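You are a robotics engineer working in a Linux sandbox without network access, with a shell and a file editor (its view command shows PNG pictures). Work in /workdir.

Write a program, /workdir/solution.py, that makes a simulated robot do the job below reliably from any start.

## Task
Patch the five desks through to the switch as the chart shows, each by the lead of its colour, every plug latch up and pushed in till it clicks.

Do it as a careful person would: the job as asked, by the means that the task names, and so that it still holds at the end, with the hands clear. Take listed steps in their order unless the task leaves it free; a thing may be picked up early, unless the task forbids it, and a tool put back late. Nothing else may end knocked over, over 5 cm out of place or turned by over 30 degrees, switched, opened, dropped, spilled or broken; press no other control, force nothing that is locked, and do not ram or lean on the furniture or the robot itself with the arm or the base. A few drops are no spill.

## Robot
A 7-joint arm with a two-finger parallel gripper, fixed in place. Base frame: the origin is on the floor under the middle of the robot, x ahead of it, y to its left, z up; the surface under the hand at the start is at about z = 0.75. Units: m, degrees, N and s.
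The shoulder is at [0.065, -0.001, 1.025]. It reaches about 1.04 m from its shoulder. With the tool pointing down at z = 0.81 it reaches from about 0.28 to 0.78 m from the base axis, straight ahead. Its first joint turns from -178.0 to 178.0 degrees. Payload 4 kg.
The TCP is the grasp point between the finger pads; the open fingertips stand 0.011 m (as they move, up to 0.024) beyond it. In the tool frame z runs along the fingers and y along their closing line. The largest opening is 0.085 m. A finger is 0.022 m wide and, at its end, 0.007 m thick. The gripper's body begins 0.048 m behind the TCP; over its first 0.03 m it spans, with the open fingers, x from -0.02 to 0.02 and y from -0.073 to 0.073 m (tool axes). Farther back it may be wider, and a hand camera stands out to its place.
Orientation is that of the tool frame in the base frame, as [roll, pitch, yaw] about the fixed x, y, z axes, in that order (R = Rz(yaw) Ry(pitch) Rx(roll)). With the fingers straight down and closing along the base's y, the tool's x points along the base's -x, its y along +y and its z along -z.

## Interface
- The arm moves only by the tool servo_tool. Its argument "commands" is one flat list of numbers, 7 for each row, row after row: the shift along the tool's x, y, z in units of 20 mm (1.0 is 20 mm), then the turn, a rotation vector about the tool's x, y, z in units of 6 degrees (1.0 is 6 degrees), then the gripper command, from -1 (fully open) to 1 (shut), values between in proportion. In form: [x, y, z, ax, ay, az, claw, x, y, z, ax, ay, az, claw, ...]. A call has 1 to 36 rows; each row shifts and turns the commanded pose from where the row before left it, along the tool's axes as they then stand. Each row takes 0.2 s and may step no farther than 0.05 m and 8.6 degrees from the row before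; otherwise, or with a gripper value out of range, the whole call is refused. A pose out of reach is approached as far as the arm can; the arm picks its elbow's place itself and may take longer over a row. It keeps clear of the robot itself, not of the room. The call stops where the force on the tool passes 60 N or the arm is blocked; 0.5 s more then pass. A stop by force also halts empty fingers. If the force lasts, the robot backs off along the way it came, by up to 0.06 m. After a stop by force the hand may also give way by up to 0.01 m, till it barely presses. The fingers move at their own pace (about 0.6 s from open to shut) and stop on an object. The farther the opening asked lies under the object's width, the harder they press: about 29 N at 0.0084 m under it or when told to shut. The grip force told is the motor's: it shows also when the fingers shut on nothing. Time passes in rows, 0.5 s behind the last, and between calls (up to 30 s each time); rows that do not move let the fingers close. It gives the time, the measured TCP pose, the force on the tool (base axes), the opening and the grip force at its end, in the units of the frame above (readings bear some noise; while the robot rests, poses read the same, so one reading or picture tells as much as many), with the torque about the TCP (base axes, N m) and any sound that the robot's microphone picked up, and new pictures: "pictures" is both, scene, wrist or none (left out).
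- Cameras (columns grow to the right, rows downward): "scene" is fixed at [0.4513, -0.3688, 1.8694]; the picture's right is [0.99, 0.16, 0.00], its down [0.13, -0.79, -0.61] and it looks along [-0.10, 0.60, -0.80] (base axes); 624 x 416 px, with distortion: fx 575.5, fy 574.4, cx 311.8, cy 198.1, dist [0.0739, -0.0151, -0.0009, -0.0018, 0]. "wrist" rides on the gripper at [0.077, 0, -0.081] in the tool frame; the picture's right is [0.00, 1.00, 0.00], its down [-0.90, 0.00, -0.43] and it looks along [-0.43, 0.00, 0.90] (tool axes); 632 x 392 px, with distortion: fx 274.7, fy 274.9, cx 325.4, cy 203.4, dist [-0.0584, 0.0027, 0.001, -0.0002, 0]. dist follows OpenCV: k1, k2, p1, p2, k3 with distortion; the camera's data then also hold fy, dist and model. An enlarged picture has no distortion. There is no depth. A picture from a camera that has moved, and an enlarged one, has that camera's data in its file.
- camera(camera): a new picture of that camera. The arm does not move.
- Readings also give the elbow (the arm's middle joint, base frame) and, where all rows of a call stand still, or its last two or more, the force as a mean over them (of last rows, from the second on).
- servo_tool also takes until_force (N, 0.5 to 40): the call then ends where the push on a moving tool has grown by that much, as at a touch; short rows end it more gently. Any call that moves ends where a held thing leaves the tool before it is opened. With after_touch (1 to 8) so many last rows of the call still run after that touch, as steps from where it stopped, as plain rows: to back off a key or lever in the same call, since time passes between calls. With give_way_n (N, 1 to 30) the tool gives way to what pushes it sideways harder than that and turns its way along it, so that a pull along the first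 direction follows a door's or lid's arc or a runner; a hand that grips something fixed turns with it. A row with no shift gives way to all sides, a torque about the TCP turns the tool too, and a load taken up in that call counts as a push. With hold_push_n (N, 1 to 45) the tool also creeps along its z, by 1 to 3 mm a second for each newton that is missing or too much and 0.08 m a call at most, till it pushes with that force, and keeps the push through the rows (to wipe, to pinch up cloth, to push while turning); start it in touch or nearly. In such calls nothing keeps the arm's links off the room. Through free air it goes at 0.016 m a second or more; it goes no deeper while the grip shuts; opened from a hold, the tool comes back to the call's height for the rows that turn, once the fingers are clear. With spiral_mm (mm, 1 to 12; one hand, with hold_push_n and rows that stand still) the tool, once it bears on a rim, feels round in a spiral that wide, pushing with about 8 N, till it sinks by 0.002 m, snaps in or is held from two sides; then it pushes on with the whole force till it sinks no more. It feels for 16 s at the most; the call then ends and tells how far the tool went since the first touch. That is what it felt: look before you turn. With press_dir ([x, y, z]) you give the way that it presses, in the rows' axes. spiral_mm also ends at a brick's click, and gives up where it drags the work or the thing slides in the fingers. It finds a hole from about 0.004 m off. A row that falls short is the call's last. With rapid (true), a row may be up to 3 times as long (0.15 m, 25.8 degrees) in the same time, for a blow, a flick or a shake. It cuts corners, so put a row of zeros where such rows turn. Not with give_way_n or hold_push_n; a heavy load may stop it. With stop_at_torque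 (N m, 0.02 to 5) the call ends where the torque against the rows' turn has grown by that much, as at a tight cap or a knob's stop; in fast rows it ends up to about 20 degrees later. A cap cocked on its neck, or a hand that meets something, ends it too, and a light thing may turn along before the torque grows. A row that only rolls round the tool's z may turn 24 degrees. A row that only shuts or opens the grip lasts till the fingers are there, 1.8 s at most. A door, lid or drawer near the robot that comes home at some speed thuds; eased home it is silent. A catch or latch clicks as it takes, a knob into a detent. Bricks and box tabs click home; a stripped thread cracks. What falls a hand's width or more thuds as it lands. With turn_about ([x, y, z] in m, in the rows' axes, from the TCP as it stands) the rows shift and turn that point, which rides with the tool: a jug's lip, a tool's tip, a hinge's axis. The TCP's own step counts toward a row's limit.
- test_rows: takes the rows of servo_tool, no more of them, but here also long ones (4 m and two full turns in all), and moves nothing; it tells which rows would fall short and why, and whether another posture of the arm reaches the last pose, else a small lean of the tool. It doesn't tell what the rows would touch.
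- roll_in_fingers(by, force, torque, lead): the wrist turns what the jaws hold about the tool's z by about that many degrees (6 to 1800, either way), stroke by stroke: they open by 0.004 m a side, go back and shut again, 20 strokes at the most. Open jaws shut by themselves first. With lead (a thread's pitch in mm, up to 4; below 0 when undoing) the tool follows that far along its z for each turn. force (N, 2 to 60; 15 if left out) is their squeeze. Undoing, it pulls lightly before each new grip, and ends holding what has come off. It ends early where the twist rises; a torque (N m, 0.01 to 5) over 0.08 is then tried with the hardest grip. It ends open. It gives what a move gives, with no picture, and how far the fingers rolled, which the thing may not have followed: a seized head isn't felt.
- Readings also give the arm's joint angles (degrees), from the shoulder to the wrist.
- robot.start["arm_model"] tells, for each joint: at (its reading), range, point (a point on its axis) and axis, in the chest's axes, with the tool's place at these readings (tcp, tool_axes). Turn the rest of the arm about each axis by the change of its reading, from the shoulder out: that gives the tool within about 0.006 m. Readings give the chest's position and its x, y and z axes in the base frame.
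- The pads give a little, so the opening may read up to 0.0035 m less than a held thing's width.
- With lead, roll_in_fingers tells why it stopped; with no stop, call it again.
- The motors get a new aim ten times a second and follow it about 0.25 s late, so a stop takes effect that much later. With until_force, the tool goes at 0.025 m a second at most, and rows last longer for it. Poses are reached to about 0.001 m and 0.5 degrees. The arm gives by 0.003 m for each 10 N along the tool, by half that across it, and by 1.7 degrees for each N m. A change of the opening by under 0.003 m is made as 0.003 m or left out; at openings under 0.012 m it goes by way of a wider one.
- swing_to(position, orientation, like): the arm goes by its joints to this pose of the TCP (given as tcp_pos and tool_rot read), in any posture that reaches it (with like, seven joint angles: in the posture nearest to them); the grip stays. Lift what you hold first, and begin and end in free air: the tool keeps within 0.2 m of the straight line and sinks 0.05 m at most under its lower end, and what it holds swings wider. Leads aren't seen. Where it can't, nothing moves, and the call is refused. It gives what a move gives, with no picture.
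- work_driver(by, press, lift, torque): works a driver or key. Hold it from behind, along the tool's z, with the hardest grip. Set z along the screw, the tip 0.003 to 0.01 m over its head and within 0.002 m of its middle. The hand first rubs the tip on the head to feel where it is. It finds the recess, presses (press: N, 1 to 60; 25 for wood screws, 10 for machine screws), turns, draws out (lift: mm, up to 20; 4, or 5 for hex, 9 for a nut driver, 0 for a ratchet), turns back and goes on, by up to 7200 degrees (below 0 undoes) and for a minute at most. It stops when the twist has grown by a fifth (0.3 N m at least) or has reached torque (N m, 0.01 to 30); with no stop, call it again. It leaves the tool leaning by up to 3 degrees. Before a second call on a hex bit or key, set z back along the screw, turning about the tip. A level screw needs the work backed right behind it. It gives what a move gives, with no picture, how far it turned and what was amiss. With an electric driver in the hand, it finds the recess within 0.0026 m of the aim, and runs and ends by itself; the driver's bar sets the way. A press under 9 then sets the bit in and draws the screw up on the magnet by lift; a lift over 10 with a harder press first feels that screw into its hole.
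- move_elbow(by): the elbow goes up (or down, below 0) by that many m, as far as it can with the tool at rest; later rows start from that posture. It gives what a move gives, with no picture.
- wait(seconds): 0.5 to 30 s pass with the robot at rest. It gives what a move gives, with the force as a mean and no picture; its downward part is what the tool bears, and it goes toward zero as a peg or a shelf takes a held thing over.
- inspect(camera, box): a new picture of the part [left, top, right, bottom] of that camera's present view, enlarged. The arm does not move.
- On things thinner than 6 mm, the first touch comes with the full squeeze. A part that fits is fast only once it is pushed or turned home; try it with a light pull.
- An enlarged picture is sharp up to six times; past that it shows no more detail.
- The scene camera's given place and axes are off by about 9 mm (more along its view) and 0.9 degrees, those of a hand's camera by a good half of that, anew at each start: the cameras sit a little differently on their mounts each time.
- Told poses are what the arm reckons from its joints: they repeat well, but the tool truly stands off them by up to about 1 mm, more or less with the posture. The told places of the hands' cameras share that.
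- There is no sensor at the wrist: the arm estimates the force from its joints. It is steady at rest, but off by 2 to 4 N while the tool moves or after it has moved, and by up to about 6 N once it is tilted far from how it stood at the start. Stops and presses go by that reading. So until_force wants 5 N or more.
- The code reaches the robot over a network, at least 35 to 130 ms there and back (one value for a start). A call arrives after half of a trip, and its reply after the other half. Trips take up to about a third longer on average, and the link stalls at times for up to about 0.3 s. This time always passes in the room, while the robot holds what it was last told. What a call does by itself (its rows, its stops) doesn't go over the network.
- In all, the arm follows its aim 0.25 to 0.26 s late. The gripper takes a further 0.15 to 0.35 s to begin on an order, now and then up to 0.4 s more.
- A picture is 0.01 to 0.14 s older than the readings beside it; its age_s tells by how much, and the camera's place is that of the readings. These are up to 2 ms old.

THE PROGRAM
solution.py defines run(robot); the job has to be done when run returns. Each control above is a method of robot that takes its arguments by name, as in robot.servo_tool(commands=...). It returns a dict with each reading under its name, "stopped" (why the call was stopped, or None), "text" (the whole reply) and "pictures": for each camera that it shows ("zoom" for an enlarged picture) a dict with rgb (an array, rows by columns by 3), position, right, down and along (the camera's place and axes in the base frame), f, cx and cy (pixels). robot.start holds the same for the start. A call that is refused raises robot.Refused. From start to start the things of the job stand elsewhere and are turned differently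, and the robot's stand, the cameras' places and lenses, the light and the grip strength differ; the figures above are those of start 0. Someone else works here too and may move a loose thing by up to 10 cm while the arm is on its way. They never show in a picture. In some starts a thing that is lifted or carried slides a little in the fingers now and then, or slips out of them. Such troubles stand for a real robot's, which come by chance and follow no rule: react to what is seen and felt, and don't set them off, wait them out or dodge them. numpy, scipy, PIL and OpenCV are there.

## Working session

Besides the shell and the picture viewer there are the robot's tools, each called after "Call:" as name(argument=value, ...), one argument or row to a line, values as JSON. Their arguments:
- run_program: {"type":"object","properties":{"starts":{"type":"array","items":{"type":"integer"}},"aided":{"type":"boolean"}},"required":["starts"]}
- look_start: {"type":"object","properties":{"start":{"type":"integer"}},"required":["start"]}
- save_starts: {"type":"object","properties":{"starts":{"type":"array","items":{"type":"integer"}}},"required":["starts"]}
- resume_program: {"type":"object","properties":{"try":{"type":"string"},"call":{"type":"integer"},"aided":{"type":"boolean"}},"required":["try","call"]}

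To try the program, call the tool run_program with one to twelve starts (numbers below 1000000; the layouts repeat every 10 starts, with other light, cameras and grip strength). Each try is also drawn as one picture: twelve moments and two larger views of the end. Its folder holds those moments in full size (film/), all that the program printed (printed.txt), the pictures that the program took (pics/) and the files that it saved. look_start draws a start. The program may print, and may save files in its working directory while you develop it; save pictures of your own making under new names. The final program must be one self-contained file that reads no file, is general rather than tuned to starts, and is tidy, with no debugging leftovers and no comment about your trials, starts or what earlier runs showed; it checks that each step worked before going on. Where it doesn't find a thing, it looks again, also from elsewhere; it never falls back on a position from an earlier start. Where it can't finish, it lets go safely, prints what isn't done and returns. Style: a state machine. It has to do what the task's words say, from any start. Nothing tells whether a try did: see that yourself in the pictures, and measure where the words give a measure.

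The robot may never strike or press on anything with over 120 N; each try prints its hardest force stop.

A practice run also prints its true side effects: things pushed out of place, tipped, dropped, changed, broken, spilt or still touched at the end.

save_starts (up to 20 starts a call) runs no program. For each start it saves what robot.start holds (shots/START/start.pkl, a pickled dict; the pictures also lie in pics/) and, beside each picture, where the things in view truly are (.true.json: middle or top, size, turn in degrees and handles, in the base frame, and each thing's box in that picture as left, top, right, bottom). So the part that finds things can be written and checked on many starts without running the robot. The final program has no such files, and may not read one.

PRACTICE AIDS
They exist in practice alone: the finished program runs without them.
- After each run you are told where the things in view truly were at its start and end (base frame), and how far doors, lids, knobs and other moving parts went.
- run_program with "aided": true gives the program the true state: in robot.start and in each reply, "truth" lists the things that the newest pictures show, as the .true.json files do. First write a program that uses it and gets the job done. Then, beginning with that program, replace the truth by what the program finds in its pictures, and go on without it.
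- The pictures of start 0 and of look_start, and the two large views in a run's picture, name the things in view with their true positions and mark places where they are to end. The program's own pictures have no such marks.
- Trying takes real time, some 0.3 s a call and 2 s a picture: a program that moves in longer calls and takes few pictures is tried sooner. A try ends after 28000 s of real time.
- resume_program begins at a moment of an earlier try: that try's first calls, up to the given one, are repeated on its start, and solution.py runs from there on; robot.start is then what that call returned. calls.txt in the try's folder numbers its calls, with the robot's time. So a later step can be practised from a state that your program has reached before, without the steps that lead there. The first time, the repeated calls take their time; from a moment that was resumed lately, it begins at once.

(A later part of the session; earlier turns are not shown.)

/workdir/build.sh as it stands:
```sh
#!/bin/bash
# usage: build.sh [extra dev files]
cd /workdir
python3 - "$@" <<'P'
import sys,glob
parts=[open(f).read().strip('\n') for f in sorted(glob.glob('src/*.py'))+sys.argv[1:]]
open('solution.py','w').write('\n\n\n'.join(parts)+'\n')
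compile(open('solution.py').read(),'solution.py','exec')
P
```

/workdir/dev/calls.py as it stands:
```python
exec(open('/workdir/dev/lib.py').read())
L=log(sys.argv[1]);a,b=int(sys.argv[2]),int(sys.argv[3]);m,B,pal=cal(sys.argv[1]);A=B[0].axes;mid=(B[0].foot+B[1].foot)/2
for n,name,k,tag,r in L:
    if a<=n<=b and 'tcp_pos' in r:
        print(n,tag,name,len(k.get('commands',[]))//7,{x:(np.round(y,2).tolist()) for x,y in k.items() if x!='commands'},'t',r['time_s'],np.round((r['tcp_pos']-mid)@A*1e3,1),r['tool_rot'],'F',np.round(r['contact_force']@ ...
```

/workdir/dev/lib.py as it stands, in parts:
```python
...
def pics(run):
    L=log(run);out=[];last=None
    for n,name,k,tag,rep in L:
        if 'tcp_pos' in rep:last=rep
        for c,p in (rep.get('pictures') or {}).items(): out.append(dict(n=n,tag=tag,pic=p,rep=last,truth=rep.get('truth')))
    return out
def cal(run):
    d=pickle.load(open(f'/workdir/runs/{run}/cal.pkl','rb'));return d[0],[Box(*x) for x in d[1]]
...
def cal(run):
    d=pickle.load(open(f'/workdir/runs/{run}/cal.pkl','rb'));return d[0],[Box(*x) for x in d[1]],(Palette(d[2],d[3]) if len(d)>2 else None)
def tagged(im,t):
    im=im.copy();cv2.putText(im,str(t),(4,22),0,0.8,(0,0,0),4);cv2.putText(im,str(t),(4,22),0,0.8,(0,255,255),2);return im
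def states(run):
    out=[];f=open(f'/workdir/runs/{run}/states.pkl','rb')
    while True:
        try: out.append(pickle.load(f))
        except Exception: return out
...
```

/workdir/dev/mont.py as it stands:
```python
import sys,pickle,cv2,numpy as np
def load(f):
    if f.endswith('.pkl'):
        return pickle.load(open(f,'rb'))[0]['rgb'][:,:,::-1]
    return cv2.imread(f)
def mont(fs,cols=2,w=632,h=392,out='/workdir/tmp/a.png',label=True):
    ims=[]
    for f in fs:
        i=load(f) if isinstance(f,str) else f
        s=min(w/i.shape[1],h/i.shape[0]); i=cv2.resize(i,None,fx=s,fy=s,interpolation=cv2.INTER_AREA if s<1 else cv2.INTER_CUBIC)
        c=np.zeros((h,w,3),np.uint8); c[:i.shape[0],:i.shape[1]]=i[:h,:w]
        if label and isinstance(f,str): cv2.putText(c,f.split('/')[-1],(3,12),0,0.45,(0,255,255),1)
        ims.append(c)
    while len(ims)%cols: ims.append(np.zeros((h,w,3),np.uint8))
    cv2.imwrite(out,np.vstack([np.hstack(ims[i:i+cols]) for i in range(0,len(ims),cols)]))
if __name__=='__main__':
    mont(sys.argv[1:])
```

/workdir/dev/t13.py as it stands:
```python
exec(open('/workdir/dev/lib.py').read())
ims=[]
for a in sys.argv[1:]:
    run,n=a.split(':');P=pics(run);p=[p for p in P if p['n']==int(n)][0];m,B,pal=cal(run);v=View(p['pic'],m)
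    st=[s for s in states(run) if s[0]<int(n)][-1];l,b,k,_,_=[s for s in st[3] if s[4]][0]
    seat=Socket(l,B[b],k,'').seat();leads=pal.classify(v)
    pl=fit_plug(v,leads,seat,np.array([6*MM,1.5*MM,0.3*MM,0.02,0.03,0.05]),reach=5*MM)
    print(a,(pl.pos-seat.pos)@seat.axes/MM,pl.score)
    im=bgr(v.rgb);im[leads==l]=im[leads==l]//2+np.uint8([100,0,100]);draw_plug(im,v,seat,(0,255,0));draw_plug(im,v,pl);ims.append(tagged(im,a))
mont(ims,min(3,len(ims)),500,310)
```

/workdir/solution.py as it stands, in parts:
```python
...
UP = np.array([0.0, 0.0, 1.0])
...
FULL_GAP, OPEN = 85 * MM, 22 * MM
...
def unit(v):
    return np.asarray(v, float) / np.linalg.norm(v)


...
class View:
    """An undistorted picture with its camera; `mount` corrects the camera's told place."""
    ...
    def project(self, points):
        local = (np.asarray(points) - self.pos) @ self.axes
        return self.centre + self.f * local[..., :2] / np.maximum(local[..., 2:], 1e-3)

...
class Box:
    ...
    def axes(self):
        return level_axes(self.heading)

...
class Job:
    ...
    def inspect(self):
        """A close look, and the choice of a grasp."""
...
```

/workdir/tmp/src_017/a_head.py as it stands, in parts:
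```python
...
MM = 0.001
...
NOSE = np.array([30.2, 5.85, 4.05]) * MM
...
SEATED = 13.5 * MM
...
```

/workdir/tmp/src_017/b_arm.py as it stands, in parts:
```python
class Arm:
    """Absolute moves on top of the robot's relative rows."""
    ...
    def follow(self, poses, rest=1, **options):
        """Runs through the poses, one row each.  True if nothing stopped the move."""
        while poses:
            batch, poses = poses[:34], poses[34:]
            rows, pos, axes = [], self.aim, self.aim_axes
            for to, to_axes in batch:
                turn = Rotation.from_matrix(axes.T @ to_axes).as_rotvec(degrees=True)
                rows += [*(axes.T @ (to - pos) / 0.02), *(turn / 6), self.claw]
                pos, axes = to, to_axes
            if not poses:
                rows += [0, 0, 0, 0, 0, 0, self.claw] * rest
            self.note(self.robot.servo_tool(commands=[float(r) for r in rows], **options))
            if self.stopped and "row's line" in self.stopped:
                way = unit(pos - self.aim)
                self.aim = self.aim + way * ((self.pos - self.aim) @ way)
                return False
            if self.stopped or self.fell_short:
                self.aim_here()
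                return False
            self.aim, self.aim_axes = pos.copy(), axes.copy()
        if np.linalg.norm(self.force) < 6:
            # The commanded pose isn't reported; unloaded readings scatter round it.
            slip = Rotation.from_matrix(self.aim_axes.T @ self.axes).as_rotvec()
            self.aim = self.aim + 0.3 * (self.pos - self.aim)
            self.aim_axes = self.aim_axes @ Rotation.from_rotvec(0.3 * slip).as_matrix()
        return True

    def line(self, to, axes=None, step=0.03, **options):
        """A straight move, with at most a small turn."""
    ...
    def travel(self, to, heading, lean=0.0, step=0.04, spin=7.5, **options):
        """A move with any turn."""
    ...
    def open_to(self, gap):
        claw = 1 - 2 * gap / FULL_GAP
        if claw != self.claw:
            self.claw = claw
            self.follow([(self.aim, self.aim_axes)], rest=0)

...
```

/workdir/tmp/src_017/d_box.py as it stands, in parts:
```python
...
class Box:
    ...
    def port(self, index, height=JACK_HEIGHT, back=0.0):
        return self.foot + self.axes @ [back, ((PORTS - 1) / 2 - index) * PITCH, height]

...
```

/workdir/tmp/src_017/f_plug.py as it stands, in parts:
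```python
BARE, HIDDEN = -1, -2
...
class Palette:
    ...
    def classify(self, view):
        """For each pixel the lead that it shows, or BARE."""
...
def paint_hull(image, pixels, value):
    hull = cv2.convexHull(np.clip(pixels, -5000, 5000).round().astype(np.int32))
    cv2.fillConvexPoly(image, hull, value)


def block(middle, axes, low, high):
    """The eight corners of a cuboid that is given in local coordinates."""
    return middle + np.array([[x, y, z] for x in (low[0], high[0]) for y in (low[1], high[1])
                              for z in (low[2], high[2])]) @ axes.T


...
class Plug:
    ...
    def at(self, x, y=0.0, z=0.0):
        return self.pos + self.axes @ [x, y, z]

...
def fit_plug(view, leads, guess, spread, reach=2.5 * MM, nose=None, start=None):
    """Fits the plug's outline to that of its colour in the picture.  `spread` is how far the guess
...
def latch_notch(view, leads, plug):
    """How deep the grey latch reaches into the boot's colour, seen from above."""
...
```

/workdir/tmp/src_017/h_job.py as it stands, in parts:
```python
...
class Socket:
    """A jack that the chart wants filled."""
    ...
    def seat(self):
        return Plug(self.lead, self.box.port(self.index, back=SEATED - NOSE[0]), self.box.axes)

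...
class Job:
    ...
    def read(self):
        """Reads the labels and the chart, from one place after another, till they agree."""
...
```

View /workdir/tmp/a.png

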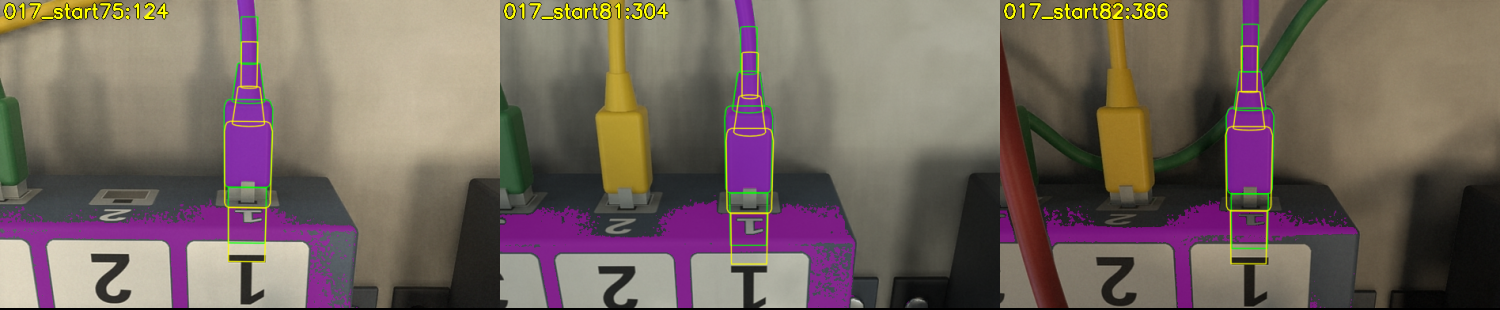

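```bash
cd /workdir && cat > dev/t14.py <<'E'
# depth of all seated plugs by the truth, whenever it changes
exec(open('/workdir/dev/lib.py').read())
run=sys.argv[1];m,B,pal=cal(run);old={}
for p in pics(run):
    for t in p['truth'] or []:
        if 'plug' in t['name'] and t['centre'][2]>0.775 and t['centre'][2]<0.785:
            c=np.array(t['centre'])
            for b,box in enumerate(B):
                for k in range(6):
                    d=(c-box.port(k))@box.axes*1e3
                    if abs(d[1])<5 and -30<d[0]<0:
                        key=(t['name'],b,k)
                        if abs(old.get(key,99)-d[0])>0.3: print(p['n'],key,d.round(1));old[key]=d[0]
E
python3 dev/t14.py 017_start75; python3 dev/t14.py 017_start82 | tail -8; python3 dev/calls.py 017_start75 246 258 | cut -c1-150 | sed 's/servo_tool //; s/ T \[.*\] gap/ gap/; s/ q \[.*//'
```

```text
68 ('green plug', 0, 3) [-13.9   0.1   0.5]
97 ('green plug', 1, 2) [-13.7   0.3   0.5]
124 ('blue plug', 1, 0) [-13.8   0.3   0.5]
154 ('blue plug', 0, 1) [-14.    0.1   0.5]
233 ('orange plug', 0, 5) [-13.8   0.1   0.5]
257 ('blue plug', 1, 0) [-15.8  -0.7   1.5]
335 ('yellow plug', 1, 1) [-13.7   0.3   0.5]
362 ('yellow plug', 0, 0) [-14.    0.1   0.5]
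410 ('red plug', 0, 2) [-13.9   0.1   0.5]
464 ('red plug', 1, 3) [-13.6   0.3   0.5]
480 ('blue plug', 1, 0) [-16.8   0.3   0.5]
492 ('orange plug', 1, 5) [-13.5   0.3   0.5]
410 ('red plug', 0, 2) [-14.   -0.7   1.4]
410 ('orange plug', 1, 5) [-12.8   1.    0.4]
414 ('red plug', 0, 2) [-14.7   0.    1.4]
419 ('red plug', 0, 2) [-16.8  -0.7   2.4]
454 ('yellow plug', 1, 1) [-12.4  -0.4   0.4]
454 ('blue plug', 1, 0) [-13.2   0.5   0.4]
466 ('yellow plug', 0, 0) [-12.7   1.1   0.4]
466 ('blue plug', 0, 1) [-12.6   0.9   0.4]
246 GRIP 5 {} t 473.9 [-175.8   21.2   31.4] [180.0, -0.1, 128.8] F [-2.   0.1 -0.3] gap 0.014 36.2
247 LIFT 6 {'until_force': 12} t 477.6 [-175.3   21.4  100.3] [180.0, -0.1, 128.8] F [-0.7  0.4 -0.2] gap 0.014 37.
248 CARRY 17 {'until_force': 12} t 487.2 [ -86.8 -164.3   95.5] [179.7, -0.3, 167.0] F [-1.1  5.3 -1.9] gap 0.014 36
249 PUT_BACK 11 {'until_force': 12} t 492.3 [-166.9 -111.5   90.5] [179.7, 0.3, 167.1] F [ 3.7  3.5 -3.1] gap 0.014
250 PUT_BACK 2 {'until_force': 15} t 493.3 [-166.9 -111.5   90.6] [179.7, 0.4, 167.1] F [ 3.7  3.6 -3.2] gap 0.014 
251 PUT_BACK 24 {'until_force': 6.0} t 497.6 [-169.1 -112.2   24.8] [179.8, 0.1, 167.0] F [-2.2  0.1  1.6] gap 0.014 3
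252 LET_GO 1 {} t 498.7 [-169.  -112.1   24.8] [179.8, 0.2, 167.0] F [-1.8  0.1  0.8] gap 0.022 0.3
253 CHOOSE 4 {} t 500.1 [-160.3 -106.5  120.4] [-179.5, -0.4, 167.3] F [ 22.7  10.2 -24.9] gap 0.0236 6.2
254 CHOOSE 9 {} t 501.2 [-147.8  -94.2  146.9] [-176.9, 0.2, 174.4] F [ 23.6   5.2 -23.8] gap 0.0228 3.2
255 CHOOSE swing_to 0 {'position': [0.48, -0.01, 1.12], 'orientation': [180.0, 0.0, 178.69], 'like': [18.69, 25.0, 30.0, 85.0, 160.0, -75.0, 0.0]} t 5
256 CHOOSE 8 {} t 503.6 [-135.3  -74.5  157.6] [-174.9, -3.9, 175.9] F [ 13.    1.9 -25.5] gap 0.022 1.1
```

```bash
cd /workdir && python3 - <<'E'
import re
p='src/b_arm.py';s=open(p).read()
old='''                way = unit(pos - self.aim)
                self.aim = self.aim + way * ((self.pos - self.aim) @ way)
                return False
'''
new='''                way = unit(pos - self.aim + 1e-9)
                self.aim = self.aim + way * ((self.pos - self.aim) @ way)
                if not np.allclose(axes, self.aim_axes, atol=0.01):
                    self.aim_axes = self.axes.copy()
                return False
'''
assert old in s;open(p,'w').write(s.replace(old,new))
E
cat > dev/x5.py <<'E'


def run(robot):
    from PIL import Image
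    arm = Arm(robot); arm.claw = 1 - 2 * arm.gap / FULL_GAP; k = [0]
    def show(t, pic=True):
        print(t, arm.pos.round(3), round(arm.heading), 'F', arm.force, 'gap', arm.gap, arm.heard, (arm.stopped or '')[:40])
        if pic:
            Image.fromarray(np.uint8(robot.camera(camera='wrist')['pictures']['wrist']['rgb'])).save(f'w{k[0]}.png')
            c = View(robot.camera(camera='scene')['pictures']['scene'], np.zeros(6)).project(arm.pos)
            Image.fromarray(np.uint8(robot.inspect(camera='scene', box=[int(c[0] - 90), int(c[1] - 60), int(c[0] + 90), int(c[1] + 60)])['pictures']['zoom']['rgb'])).save(f's{k[0]}.png'); k[0] += 1
    def rise():
        ok = arm.line(np.append(arm.aim[:2], 1.08), step=0.02, rest=2, until_force=9); show('rose'); return ok
    show('start')
    if rise(): return
    pull = unit(arm.force * [1, 1, 0])
    arm.line(arm.aim + pull * 0.03 - UP * 0.01, until_force=12); arm.open_to(0.06); show('opened')
    if rise(): return
    for turn in (70, -140):
        arm.travel(arm.aim - UP * 0.02, arm.heading + turn, until_force=12); show('turned')
        if rise(): return
E
./build.sh dev/x5.py; tail -3 solution.py
```

```text
    for turn in (70, -140):
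        arm.travel(arm.aim - UP * 0.02, arm.heading + turn, until_force=12); show('turned')
        if rise(): return
```

Call:
resume_program(
  try="017_start75",
  call=252,
)

```text
start 75: the program ran to its end; ended at 520 s after 16 calls; force stops 0; side effects: none; picture: runs/018_start75/film.png
truly, at the start (base frame, m): yellow patch lead middle [0.603, -0.126, 0.753]; yellow plug middle [0.546, 0.02, 0.756], turned 24.0 degrees; yellow plug middle [0.584, 0.037, 0.756], turned 24.0 degrees; blue patch lead middle [0.37, -0.124, 0.752]; blue plug middle [0.434, 0.024, 0.756], turned -31.0 degrees; blue plug middle [0.47, 0.003, 0.756], turned -31.0 degrees; red patch lead middle [0.632, 0.365, 0.753]; red plug middle [0.608, 0.21, 0.756], turned 169.0 degrees; red plug middle [0.649, 0.202, 0.756], turned 169.0 degrees; green patch lead middle [0.476, 0.395, 0.754]; green plug middle [0.472, 0.235, 0.756], turned -175.0 degrees; green plug middle [0.5, 0.234, 0.756], turned -178.0 degrees; orange patch lead middle [0.427, 0.279, 0.753]; orange plug middle [0.399, 0.116, 0.756], turned 177.0 degrees; orange plug middle [0.441, 0.122, 0.756], turned 176.0 degrees
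truly, at the end (base frame, m): yellow patch lead middle [0.605, -0.126, 0.753]; yellow plug middle [0.567, 0.024, 0.756], turned 12.0 degrees; yellow plug middle [0.584, 0.037, 0.756], turned 24.0 degrees; blue patch lead middle [0.512, 0.128, 0.774]; blue plug middle [0.65, 0.29, 0.78], turned -88.0 degrees; blue plug middle [0.65, 0.028, 0.781], turned -88.0 degrees; red patch lead middle [0.433, 0.431, 0.753]; red plug middle [0.545, 0.326, 0.756], turned -140.0 degrees; red plug middle [0.565, 0.334, 0.756], turned -136.0 degrees; green patch lead middle [0.549, 0.052, 0.789]; green plug middle [0.65, -0.047, 0.78], turned -89.0 degrees; green plug middle [0.65, 0.215, 0.78], turned -89.0 degrees; orange patch lead middle [0.459, 0.121, 0.757]; orange plug middle [0.521, -0.048, 0.756], turned -140.0 degrees; orange plug middle [0.65, 0.139, 0.78], turned -90.0 degrees; patch chart middle [0.875, 0.084, 0.883], turned -90.0 degrees
start [ 0.494 -0.028  0.774] -13 F [-1.8  0.1  0.8] gap 0.022  
rose [ 0.498 -0.027  0.838] -13 F [ 2.   3.1 -2.9] gap 0.022  stopped in row 4: the force on the tool 
opened [ 0.511 -0.003  0.828] -13 F [-2.   0.2  1.1] gap 0.06  
rose [ 0.511 -0.003  1.081] -13 F [-1.6  0.7  0.4] gap 0.06
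```

Call:
resume_program(
  try="017_start82",
  call=345,
)

```text
start 82: the program ran to its end; ended at 680 s after 32 calls; force stops 0; side effects: patch red lead is still touched; picture: runs/019_start82/film.png
truly, at the start (base frame, m): yellow patch lead middle [0.67, 0.162, 0.754]; yellow plug middle [0.58, 0.294, 0.756], turned 25.0 degrees; yellow plug middle [0.604, 0.31, 0.756], turned 33.0 degrees; blue patch lead middle [0.577, 0.153, 0.754]; blue plug middle [0.429, 0.2, 0.756], turned 57.0 degrees; blue plug middle [0.436, 0.244, 0.756], turned 62.0 degrees; red patch lead middle [0.224, 0.513, 0.755]; red plug middle [0.362, 0.427, 0.756], turned -112.0 degrees; red plug middle [0.378, 0.467, 0.757], turned -115.0 degrees; green patch lead middle [0.252, 0.547, 0.753]; green plug middle [0.269, 0.382, 0.756], turned -164.0 degrees; green plug middle [0.337, 0.407, 0.758], turned -161.0 degrees; orange patch lead middle [0.163, 0.35, 0.752]; orange plug middle [0.294, 0.256, 0.756], turned -118.0 degrees; orange plug middle [0.314, 0.293, 0.756], turned -118.0 degrees
truly, at the end (base frame, m): yellow patch lead middle [0.465, 0.224, 0.778]; yellow plug middle [0.355, 0.376, 0.756], turned 4.0 degrees; yellow plug middle [0.573, 0.347, 0.78], turned -44.0 degrees; blue patch lead middle [0.251, 0.375, 0.76]; blue plug middle [0.36, 0.56, 0.78], turned -45.0 degrees; blue plug middle [0.38, 0.341, 0.76], turned -50.0 degrees; red patch lead middle [0.438, 0.323, 0.846]; red plug middle [0.625, 0.294, 0.781], turned -47.0 degrees; red plug middle [0.387, 0.532, 0.781], turned -43.0 degrees; green patch lead middle [0.514, 0.333, 0.778]; green plug middle [0.414, 0.505, 0.78], turned -43.0 degrees; green plug middle [0.599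, 0.321, 0.78], turned -45.0 degrees; orange patch lead middle [0.474, 0.247, 0.763]; orange plug middle [0.68, 0.24, 0.78], turned -46.0 degrees; orange plug middle [0.468, 0.452, 0.78], turned -44.0 degrees; patch chart middle [0.672, 0.562, 0.883], turned -45.0 degrees
start [0.388 0.236 0.774] -262 F [-0.1  0.2  1. ] gap 0.0173  
rose [0.387 0.239 0.873] -262 F [-0.4  5.  -1.7] gap 0.0176  stopped in row 6: the force on the tool 
opened [0.385 0.265 0.864] -262 F [ 0.7 -0.5  1.5] gap 0.0605  
rose [0.386 0.266 0.916] -262 F [ 2.9  1.6 -4. ] gap 0.0605  stopped in row 4: the force on the tool 
turned [0.386 0.265 0.895] -192 F [ 1.9  0.3 -1.2] gap 0.0605  
rose [0.39  0.262 0.909] -192 F [ 4.   0.5 -3.5] gap 0.0605  stopped in row 2: the force on the tool 
turned [0.39  0.268 0.888] 46 F [ 2.7  4.1 -4.3] gap 0.0601  stopped in row 18: the force on the tool
rose [0.392 0.273 0.896] 46 F [ 4.2  5.1 -5.3] gap 0.0601  stopped in row 1: the force on the tool
```

```bash
cd /workdir && cat > dev/t15.py <<'E'
exec(open('/workdir/dev/lib.py').read())
run=sys.argv[1];ims=[]
for k in sys.argv[2:]:
    for c in 'ws': ims.append(tagged(cv2.imread(f'/workdir/runs/{run}/{c}{k}.png'),c+k))
mont(ims,4 if len(ims)>4 else 2,*((420,270) if len(ims)>4 else (632,400)))
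E
python3 dev/t15.py 019_start82 0 1 2 3 5 7
```

```text
(no output)
```

View /workdir/tmp/a.png

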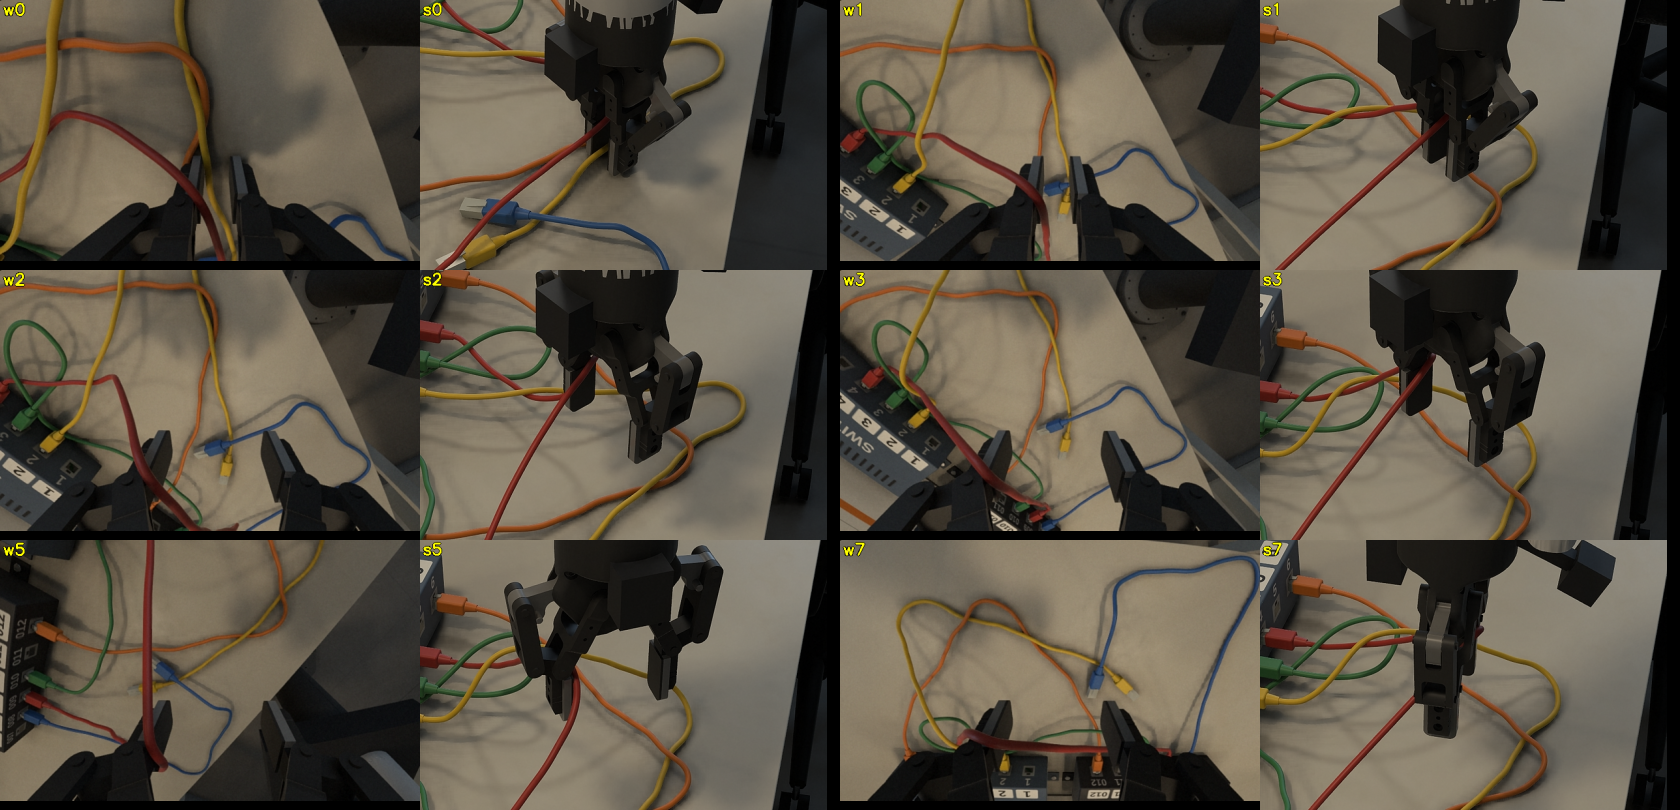

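```bash
cd /workdir && python3 - <<'E'
exec(open('/workdir/dev/lib.py').read())
m,B,pal=cal('017_start82')
s=open('dev/x5.py').read()
s=s[:s.index("    pull = unit")]+f'''    ahead, mid = np.array({B[0].axes[:,0].round(4).tolist()}), np.array({B[0].foot.round(4).tolist()})
    arm.line(np.append(arm.aim[:2], 0.86), until_force=12); arm.open_to(FULL_GAP)
    arm.line(arm.aim + ahead * (0.02 - (arm.aim - mid) @ ahead), until_force=12); show('over')
    rise()
'''
open('dev/x5.py','w').write(s)
E
./build.sh dev/x5.py
```

```text
(no output)
```

Call:
resume_program(
  try="017_start82",
  call=345,
)

```text
start 82: the program crashed; ended at 683 s after 17 calls; force stops 0; side effects: none; picture: runs/020_start82/film.png
truly, at the start (base frame, m): yellow patch lead middle [0.67, 0.162, 0.754]; yellow plug middle [0.58, 0.294, 0.756], turned 25.0 degrees; yellow plug middle [0.604, 0.31, 0.756], turned 33.0 degrees; blue patch lead middle [0.577, 0.153, 0.754]; blue plug middle [0.429, 0.2, 0.756], turned 57.0 degrees; blue plug middle [0.436, 0.244, 0.756], turned 62.0 degrees; red patch lead middle [0.224, 0.513, 0.755]; red plug middle [0.362, 0.427, 0.756], turned -112.0 degrees; red plug middle [0.378, 0.467, 0.757], turned -115.0 degrees; green patch lead middle [0.252, 0.547, 0.753]; green plug middle [0.269, 0.382, 0.756], turned -164.0 degrees; green plug middle [0.337, 0.407, 0.758], turned -161.0 degrees; orange patch lead middle [0.163, 0.35, 0.752]; orange plug middle [0.294, 0.256, 0.756], turned -118.0 degrees; orange plug middle [0.314, 0.293, 0.756], turned -118.0 degrees
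truly, at the end (base frame, m): yellow patch lead middle [0.444, 0.217, 0.762]; yellow plug middle [0.357, 0.376, 0.756], turned 0.0 degrees; yellow plug middle [0.573, 0.347, 0.78], turned -44.0 degrees; blue patch lead middle [0.251, 0.375, 0.758]; blue plug middle [0.36, 0.56, 0.78], turned -45.0 degrees; blue plug middle [0.38, 0.344, 0.757], turned -50.0 degrees; red patch lead middle [0.403, 0.33, 0.77]; red plug middle [0.626, 0.294, 0.78], turned -45.0 degrees; red plug middle [0.387, 0.532, 0.78], turned -43.0 degrees; green patch lead middle [0.514, 0.335, 0.774]; green plug middle [0.414, 0.505, 0.78], turned -43.0 degrees; green plug middle [0.599, 0.321, 0.78], turned -45.0 degrees; orange patch lead middle [0.473, 0.248, 0.763]; orange plug middle [0.68, 0.24, 0.78], turned -46.0 degrees; orange plug middle [0.468, 0.452, 0.78], turned -44.0 degrees; patch chart middle [0.672, 0.562, 0.883], turned -45.0 degrees
start [0.388 0.236 0.774] -262 F [-0.1  0.2  1. ] gap 0.0173  
rose [0.387 0.239 0.873] -262 F [-0.2  6.1 -1.7] gap 0.0176  stopped in row 6: the force on the tool 
over [0.559 0.404 0.861] -262 F [-0.2  0.   0.4] gap 0.085  
rose [0.56  0.404 1.072] -262 F [-0.6  0.5  1. ] gap 0.085  
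Traceback (most recent call last):
  File "solution.py", line 1738, in run
    rise()
    ~~~~^^
  File "solution.py", line 1732, in rise
    ok = arm.line(np.append(arm.aim[:2], 1.08), step=0.02, rest=2, until_force=9); show('rose'); return ok
                                                                                   ~~~~^^^^^^^^
  File "solution.py", line 1730, in show
    Image.fromarray(np.uint8(robot.inspect(camera='scene', box=[int(c[0] - 90), int(c[1] - 60), int(c[0] + 90), int(c[1] + 60)])['pictures']['zoom']['rgb'])).save(f's{k[0]}.png'); k[0] += 1
                             ~~~~~~~~~~~~~^^^^^^^^^^^^^^^^^^^^^^^^^^^^^^^^^^^^^^^^^^^^^^^^^^^^^^^^^^^^^^^^^^^^^^^^^^^^^^^^^^^^^^
Refused: -43 is not a number from 0 to 416
```

```bash
cd /workdir && cat > dev/t16.py <<'E'
# judge fits with the box face masked, against the truth
exec(open('/workdir/dev/lib.py').read())
from multiprocessing import Pool
def one(run):
    out=[];m,B,pal=cal(run);S=states(run)
    for p in pics(run):
        if p['tag']!='RELEASE' or not p['truth']: continue
        st=[s for s in S if s[0]<p['n']][-1];l,b,k,_,_=[s for s in st[3] if s[4]][0]
        v=View(p['pic'],m);seat=Socket(l,B[b],k,'').seat();leads=pal.classify(v)
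        paint_hull(leads,v.project(block(seat.pos,seat.axes,[NOSE[0]-SEATED,-0.03,8*MM],[0.06,0.03,0.03])),BARE)
        pl=fit_plug(v,leads,seat,np.array([6*MM,1.5*MM,0.3*MM,0.02,0.03,0.05]),reach=5*MM)
        t=min((t for t in p['truth'] if 'plug' in t['name']),key=lambda t:np.linalg.norm(t['centre']-seat.pos))
        out.append((run,p['n'],l,((pl.pos-seat.pos)@seat.axes)[0]*1e3,((t['centre']-seat.at(3.9e-3))@seat.axes)[0]*1e3,pl.score,latch_notch(v,leads,pl)*1e3))
    return out
runs=[r.split('/')[-1] for g in sys.argv[1:] for r in sorted(glob.glob('/workdir/runs/'+g))]
R=sum(Pool(4).map(one,runs),[]);e=np.array([r[3]-r[4] for r in R if r[5]>0.35]);print(len(R),'err',e.mean(),e.std(),np.abs(e).max())
for r in R:
    if abs(r[3])>0.9 or abs(r[4])>0.9 or r[5]<0.5: print(*r[:3],np.round(r[3:],2))
E
nproc; timeout 550 python3 dev/t16.py '017_*' '015_start4[157]'
```

```text
2
152 err -0.19336212741642922 0.48652159439431736 1.295031426944524
017_start71 290 4 [-0.95  0.02  0.8   1.7 ]
017_start74 75 0 [0.39 1.   0.81 1.7 ]
017_start75 68 3 [-0.59 -1.1   0.81  1.9 ]
017_start75 124 1 [-0.05 -0.97  0.8   1.9 ]
017_start75 154 1 [-0.4  -1.19  0.81  1.7 ]
017_start75 233 4 [-0.38 -1.01  0.8   2.1 ]
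017_start75 335 0 [-0.19 -0.92  0.8   1.9 ]
017_start75 362 0 [-0.49 -1.24  0.57  0.  ]
017_start75 410 2 [-0.45 -1.15  0.8   1.9 ]
017_start76 392 0 [-1.67 -1.19  0.8   2.1 ]
017_start77 360 1 [0.   0.48 0.   0.  ]
017_start77 362 1 [0.   0.48 0.   0.  ]
017_start77 364 1 [0.   0.48 0.   0.  ]
017_start78 234 4 [0.62 1.   0.8  1.9 ]
017_start78 263 4 [0.51 0.99 0.78 1.9 ]
017_start79 141 0 [-0.63 -1.52  0.8   1.9 ]
017_start79 224 3 [-0.2  -1.49  0.79  1.9 ]
017_start81 109 2 [0.22 0.95 0.8  1.6 ]
017_start81 134 3 [0.21 0.98 0.79 1.6 ]
017_start81 361 4 [0.12 1.03 0.81 1.8 ]
017_start81 390 4 [0.33 1.24 0.77 1.6 ]
015_start41 161 2 [-5.27 -5.07  0.8   1.7 ]
015_start41 243 1 [0.36 0.98 0.81 1.8 ]
015_start45 293 4 [0.11 1.03 0.79 1.9 ]
```

```bash
cd /workdir && python3 dev/t13.py 017_start77:360 017_start77:364 017_start76:392; grep -A8 "\[360\] seat" runs/017_start77/notes.txt | cut -c1-150; python3 dev/t14.py 017_start76 | tail -4
```

```text
017_start77:360 [11.21  0.    0.01] 0.182393436434315
017_start77:364 [0. 0. 0.] 0.0
017_start76:392 [-1.67  0.34  0.  ] 0.8023244387612632
    [360] seat P1(0.4086,0.5209,0.7798 y45.0 p0.0 r0.0 s0.18) [11.2  0.   0. ] 0.0001
    [362] seat P1(0.4083,0.5212,0.7798 y45.5 p-0.1 r0.1 s0.21) [11.2  0.4  0. ] 0.0000
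    [364] seat P1(0.4007,0.5130,0.7798 y45.1 p0.0 r0.0 s0.00) [0. 0. 0.] 0.0000
    [364] RELEASE -> CHOOSE
    [369] order 1 4 [set(), set(), set(), set(), set()]
[369] t=712 INSPECT blue lead in 1 P1(0.3343,0.4959,0.7558 y130.0 p0.0 r0.0 s0.95)
    [371] near P1(0.3327,0.4951,0.7561 y121.1 p0.4 r0.0 s0.77) notch 0.0012 covered False G(gap22 roll-0 run0)
        truth-est [-0.6 -0.1  4.9] yaw -0.1 tilt 74 q [  39   61  -62   69 -127  -78   33]
    [374] touched -0.0003
380 ('yellow plug', 1, 1) [-12.5   0.5  -0.1]
392 ('yellow plug', 0, 0) [-14.    0.4  -1.1]
403 ('yellow plug', 1, 1) [-13.2   1.2  -0.1]
403 ('yellow plug', 0, 0) [-12.6   0.4  -0.1]
```

View /workdir/tmp/a.png

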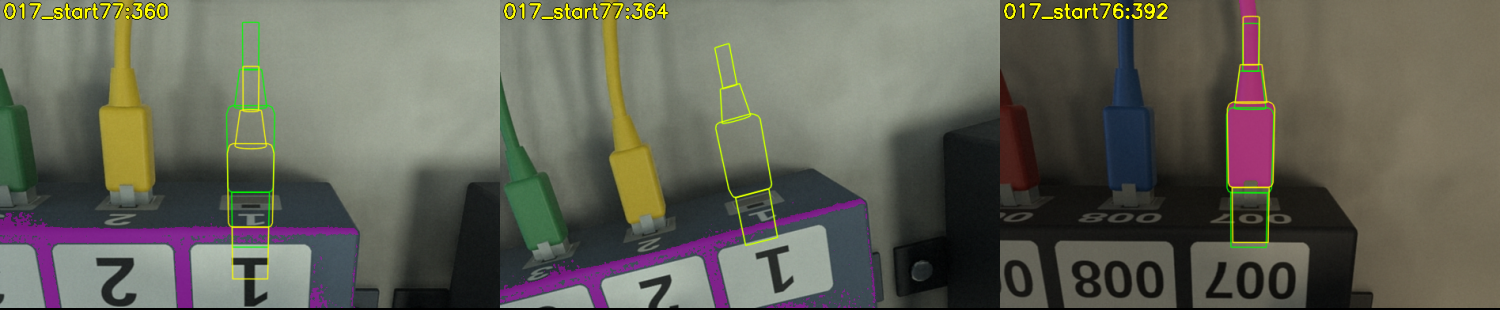

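```bash
cd /workdir && grep -B16 "\[360\] seat" runs/017_start77/notes.txt | cut -c1-150; echo; grep -B12 -A8 "\[392\] seat" runs/017_start76/notes.txt | cut -c1-150; echo; grep -B10 -A8 "\[161\] seat" runs/015_start41/notes.txt | cut -c1-150
```

```text
    [339] shut 0.0140 [-0.0002 -0.0006  0.0009]
    [340] pinned False
    [342] carried [-1.3  0.6  0.2] 0.0140
    [343] align P1(0.3777,0.4906,0.7849 y46.5 p-3.1 r-0.3 s0.54) [0.8 0.7 4.7] True [-0.   0.2 -0.2] 0.0006
        truth-est [-1.4 -0.6 -2. ] yaw -0.1 tilt 80 q [  37   58  -42   74 -140  -63  -38]
    [345] met 0.0011
    [346] spiral 0.0017
    [347] ENTER -> ALIGN
    [348] align P1(0.3830,0.4887,0.7882 y45.2 p-10.4 r0.1 s0.49) [ 1.2 -0.4  8. ] False [ 0.  -0.1  0.3] 0.0000
        truth-est [-4.7 -0.5 -9.2] yaw 0.0 tilt 78 q [  37   61  -43   69 -141  -67  -36]
    [350] met 0.0052
    [351] pressed 17 0.0055 [-18.4  -1.9   3.8] 
    [352] pressed 24 0.0057 [-22.6  -2.1   4.4] 
    [353] pressed 31 0.0059 [-30.8  -1.7   6.9] 
    [354] pressed 38 0.0064 [-34.9   0.2   3.8] 
    [355] home 0.0059 [-26.   -0.6   5.1]
    [360] seat P1(0.4086,0.5209,0.7798 y45.0 p0.0 r0.0 s0.18) [11.2  0.   0. ] 0.0001

        truth-est [-0.   0.4 -0.2] yaw 0.2 tilt 90 q [   7   64  -42   44 -143  -81  -10]
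    [371] touched -0.0008
    [373] shut 0.0144 [0.0004 0.001  0.0007]
    [374] pinned False
    [379] carried [-2.7  2.   1.4] 0.0141
    [380] align P0(0.2366,0.5603,0.7805 y44.9 p6.7 r0.2 s0.62) [-0.2555 -0.2678  0.7274] False [-0.  -0.1  0. ] 0.0015
        truth-est [-0.1  0.1 -1.1] yaw 0.1 tilt 93 q [  53   58  -42   75 -140  -62  -54]
    [382] met -0.0006
   [383] STOP stopped in row 10: it sank and bears again, or is held from two sides; the commanded pose is now the measured 
    [383] spiral 0.0112
    [385] pressed 17 0.0118 [-18.   -2.9  12.3] snap
    [387] home 0.0127 [-7.8  0.8  9.6]
    [392] seat P0(0.2589,0.5829,0.7801 y45.5 p-0.1 r0.3 s0.80) [-1.7  0.3  0. ] 0.0021
    [392] RELEASE -> REGRIP
    [395] REGRIP -> PUSH
    [396] pressed 17 0.0130 [-15.9  -2.4   5.4] 
    [397] pressed 24 0.0130 [-23.8  -5.3   8.2] 
    [398] home 0.0129 [-12.   -2.7   4.7]
    [403] seat P0(0.2600,0.5837,0.7801 y45.5 p-0.1 r0.2 s0.80) [-0.3608  0.1163  0.007 ] 0.0021
time 858.8 calls 405 rounds 16

    [147] align P2(0.3616,0.5765,0.7795 y44.9 p-0.6 r-0.0 s0.59) [ 0.0402 -0.1069 -0.6175] True [-0.   0.2  0.2] 0.0007
        truth-est [-0.5  0.   0.5] yaw 0.0 tilt 90 q [  46   63  -42   63 -137  -65  -42]
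    [149] met 0.0014
   [150] STOP stopped in row 10: it sank and bears again, or is held from two sides; the commanded pose is now the measured 
    [150] spiral 0.0083
    [152] pressed 17 0.0081 [-17.5  -4.2   5.6] 
    [153] pressed 24 0.0091 [-24.1  -5.4   6.7] 
    [154] pressed 31 0.0095 [-30.5  -6.    8.1] 
    [155] pressed 38 0.0103 [-33.9  -0.3   7.4] 
    [156] home 0.0107 [-30.4  -4.5   7.4]
    [161] seat P2(0.3809,0.5963,0.7801 y45.1 p-0.3 r-0.1 s0.80) [-5.3  0.1 -0. ] 0.0017
    [161] RELEASE -> REGRIP
    [164] REGRIP -> PUSH
    [165] pressed 17 0.0083 [-17.1  -2.4   2.5] 
    [166] pressed 24 0.0085 [-23.9  -3.1   5.2] 
    [167] pressed 31 0.0135 [-30.5  -7.4   8.5] snap
    [169] home 0.0135 [-13.2  -2.3   3.5]
    [174] seat P2(0.3844,0.6000,0.7801 y44.9 p-0.5 r-0.0 s0.81) [-0.154   0.2004  0.0181] 0.0018
    [178] order 2 3 1 {(3, 2): np.int64(15)}
```

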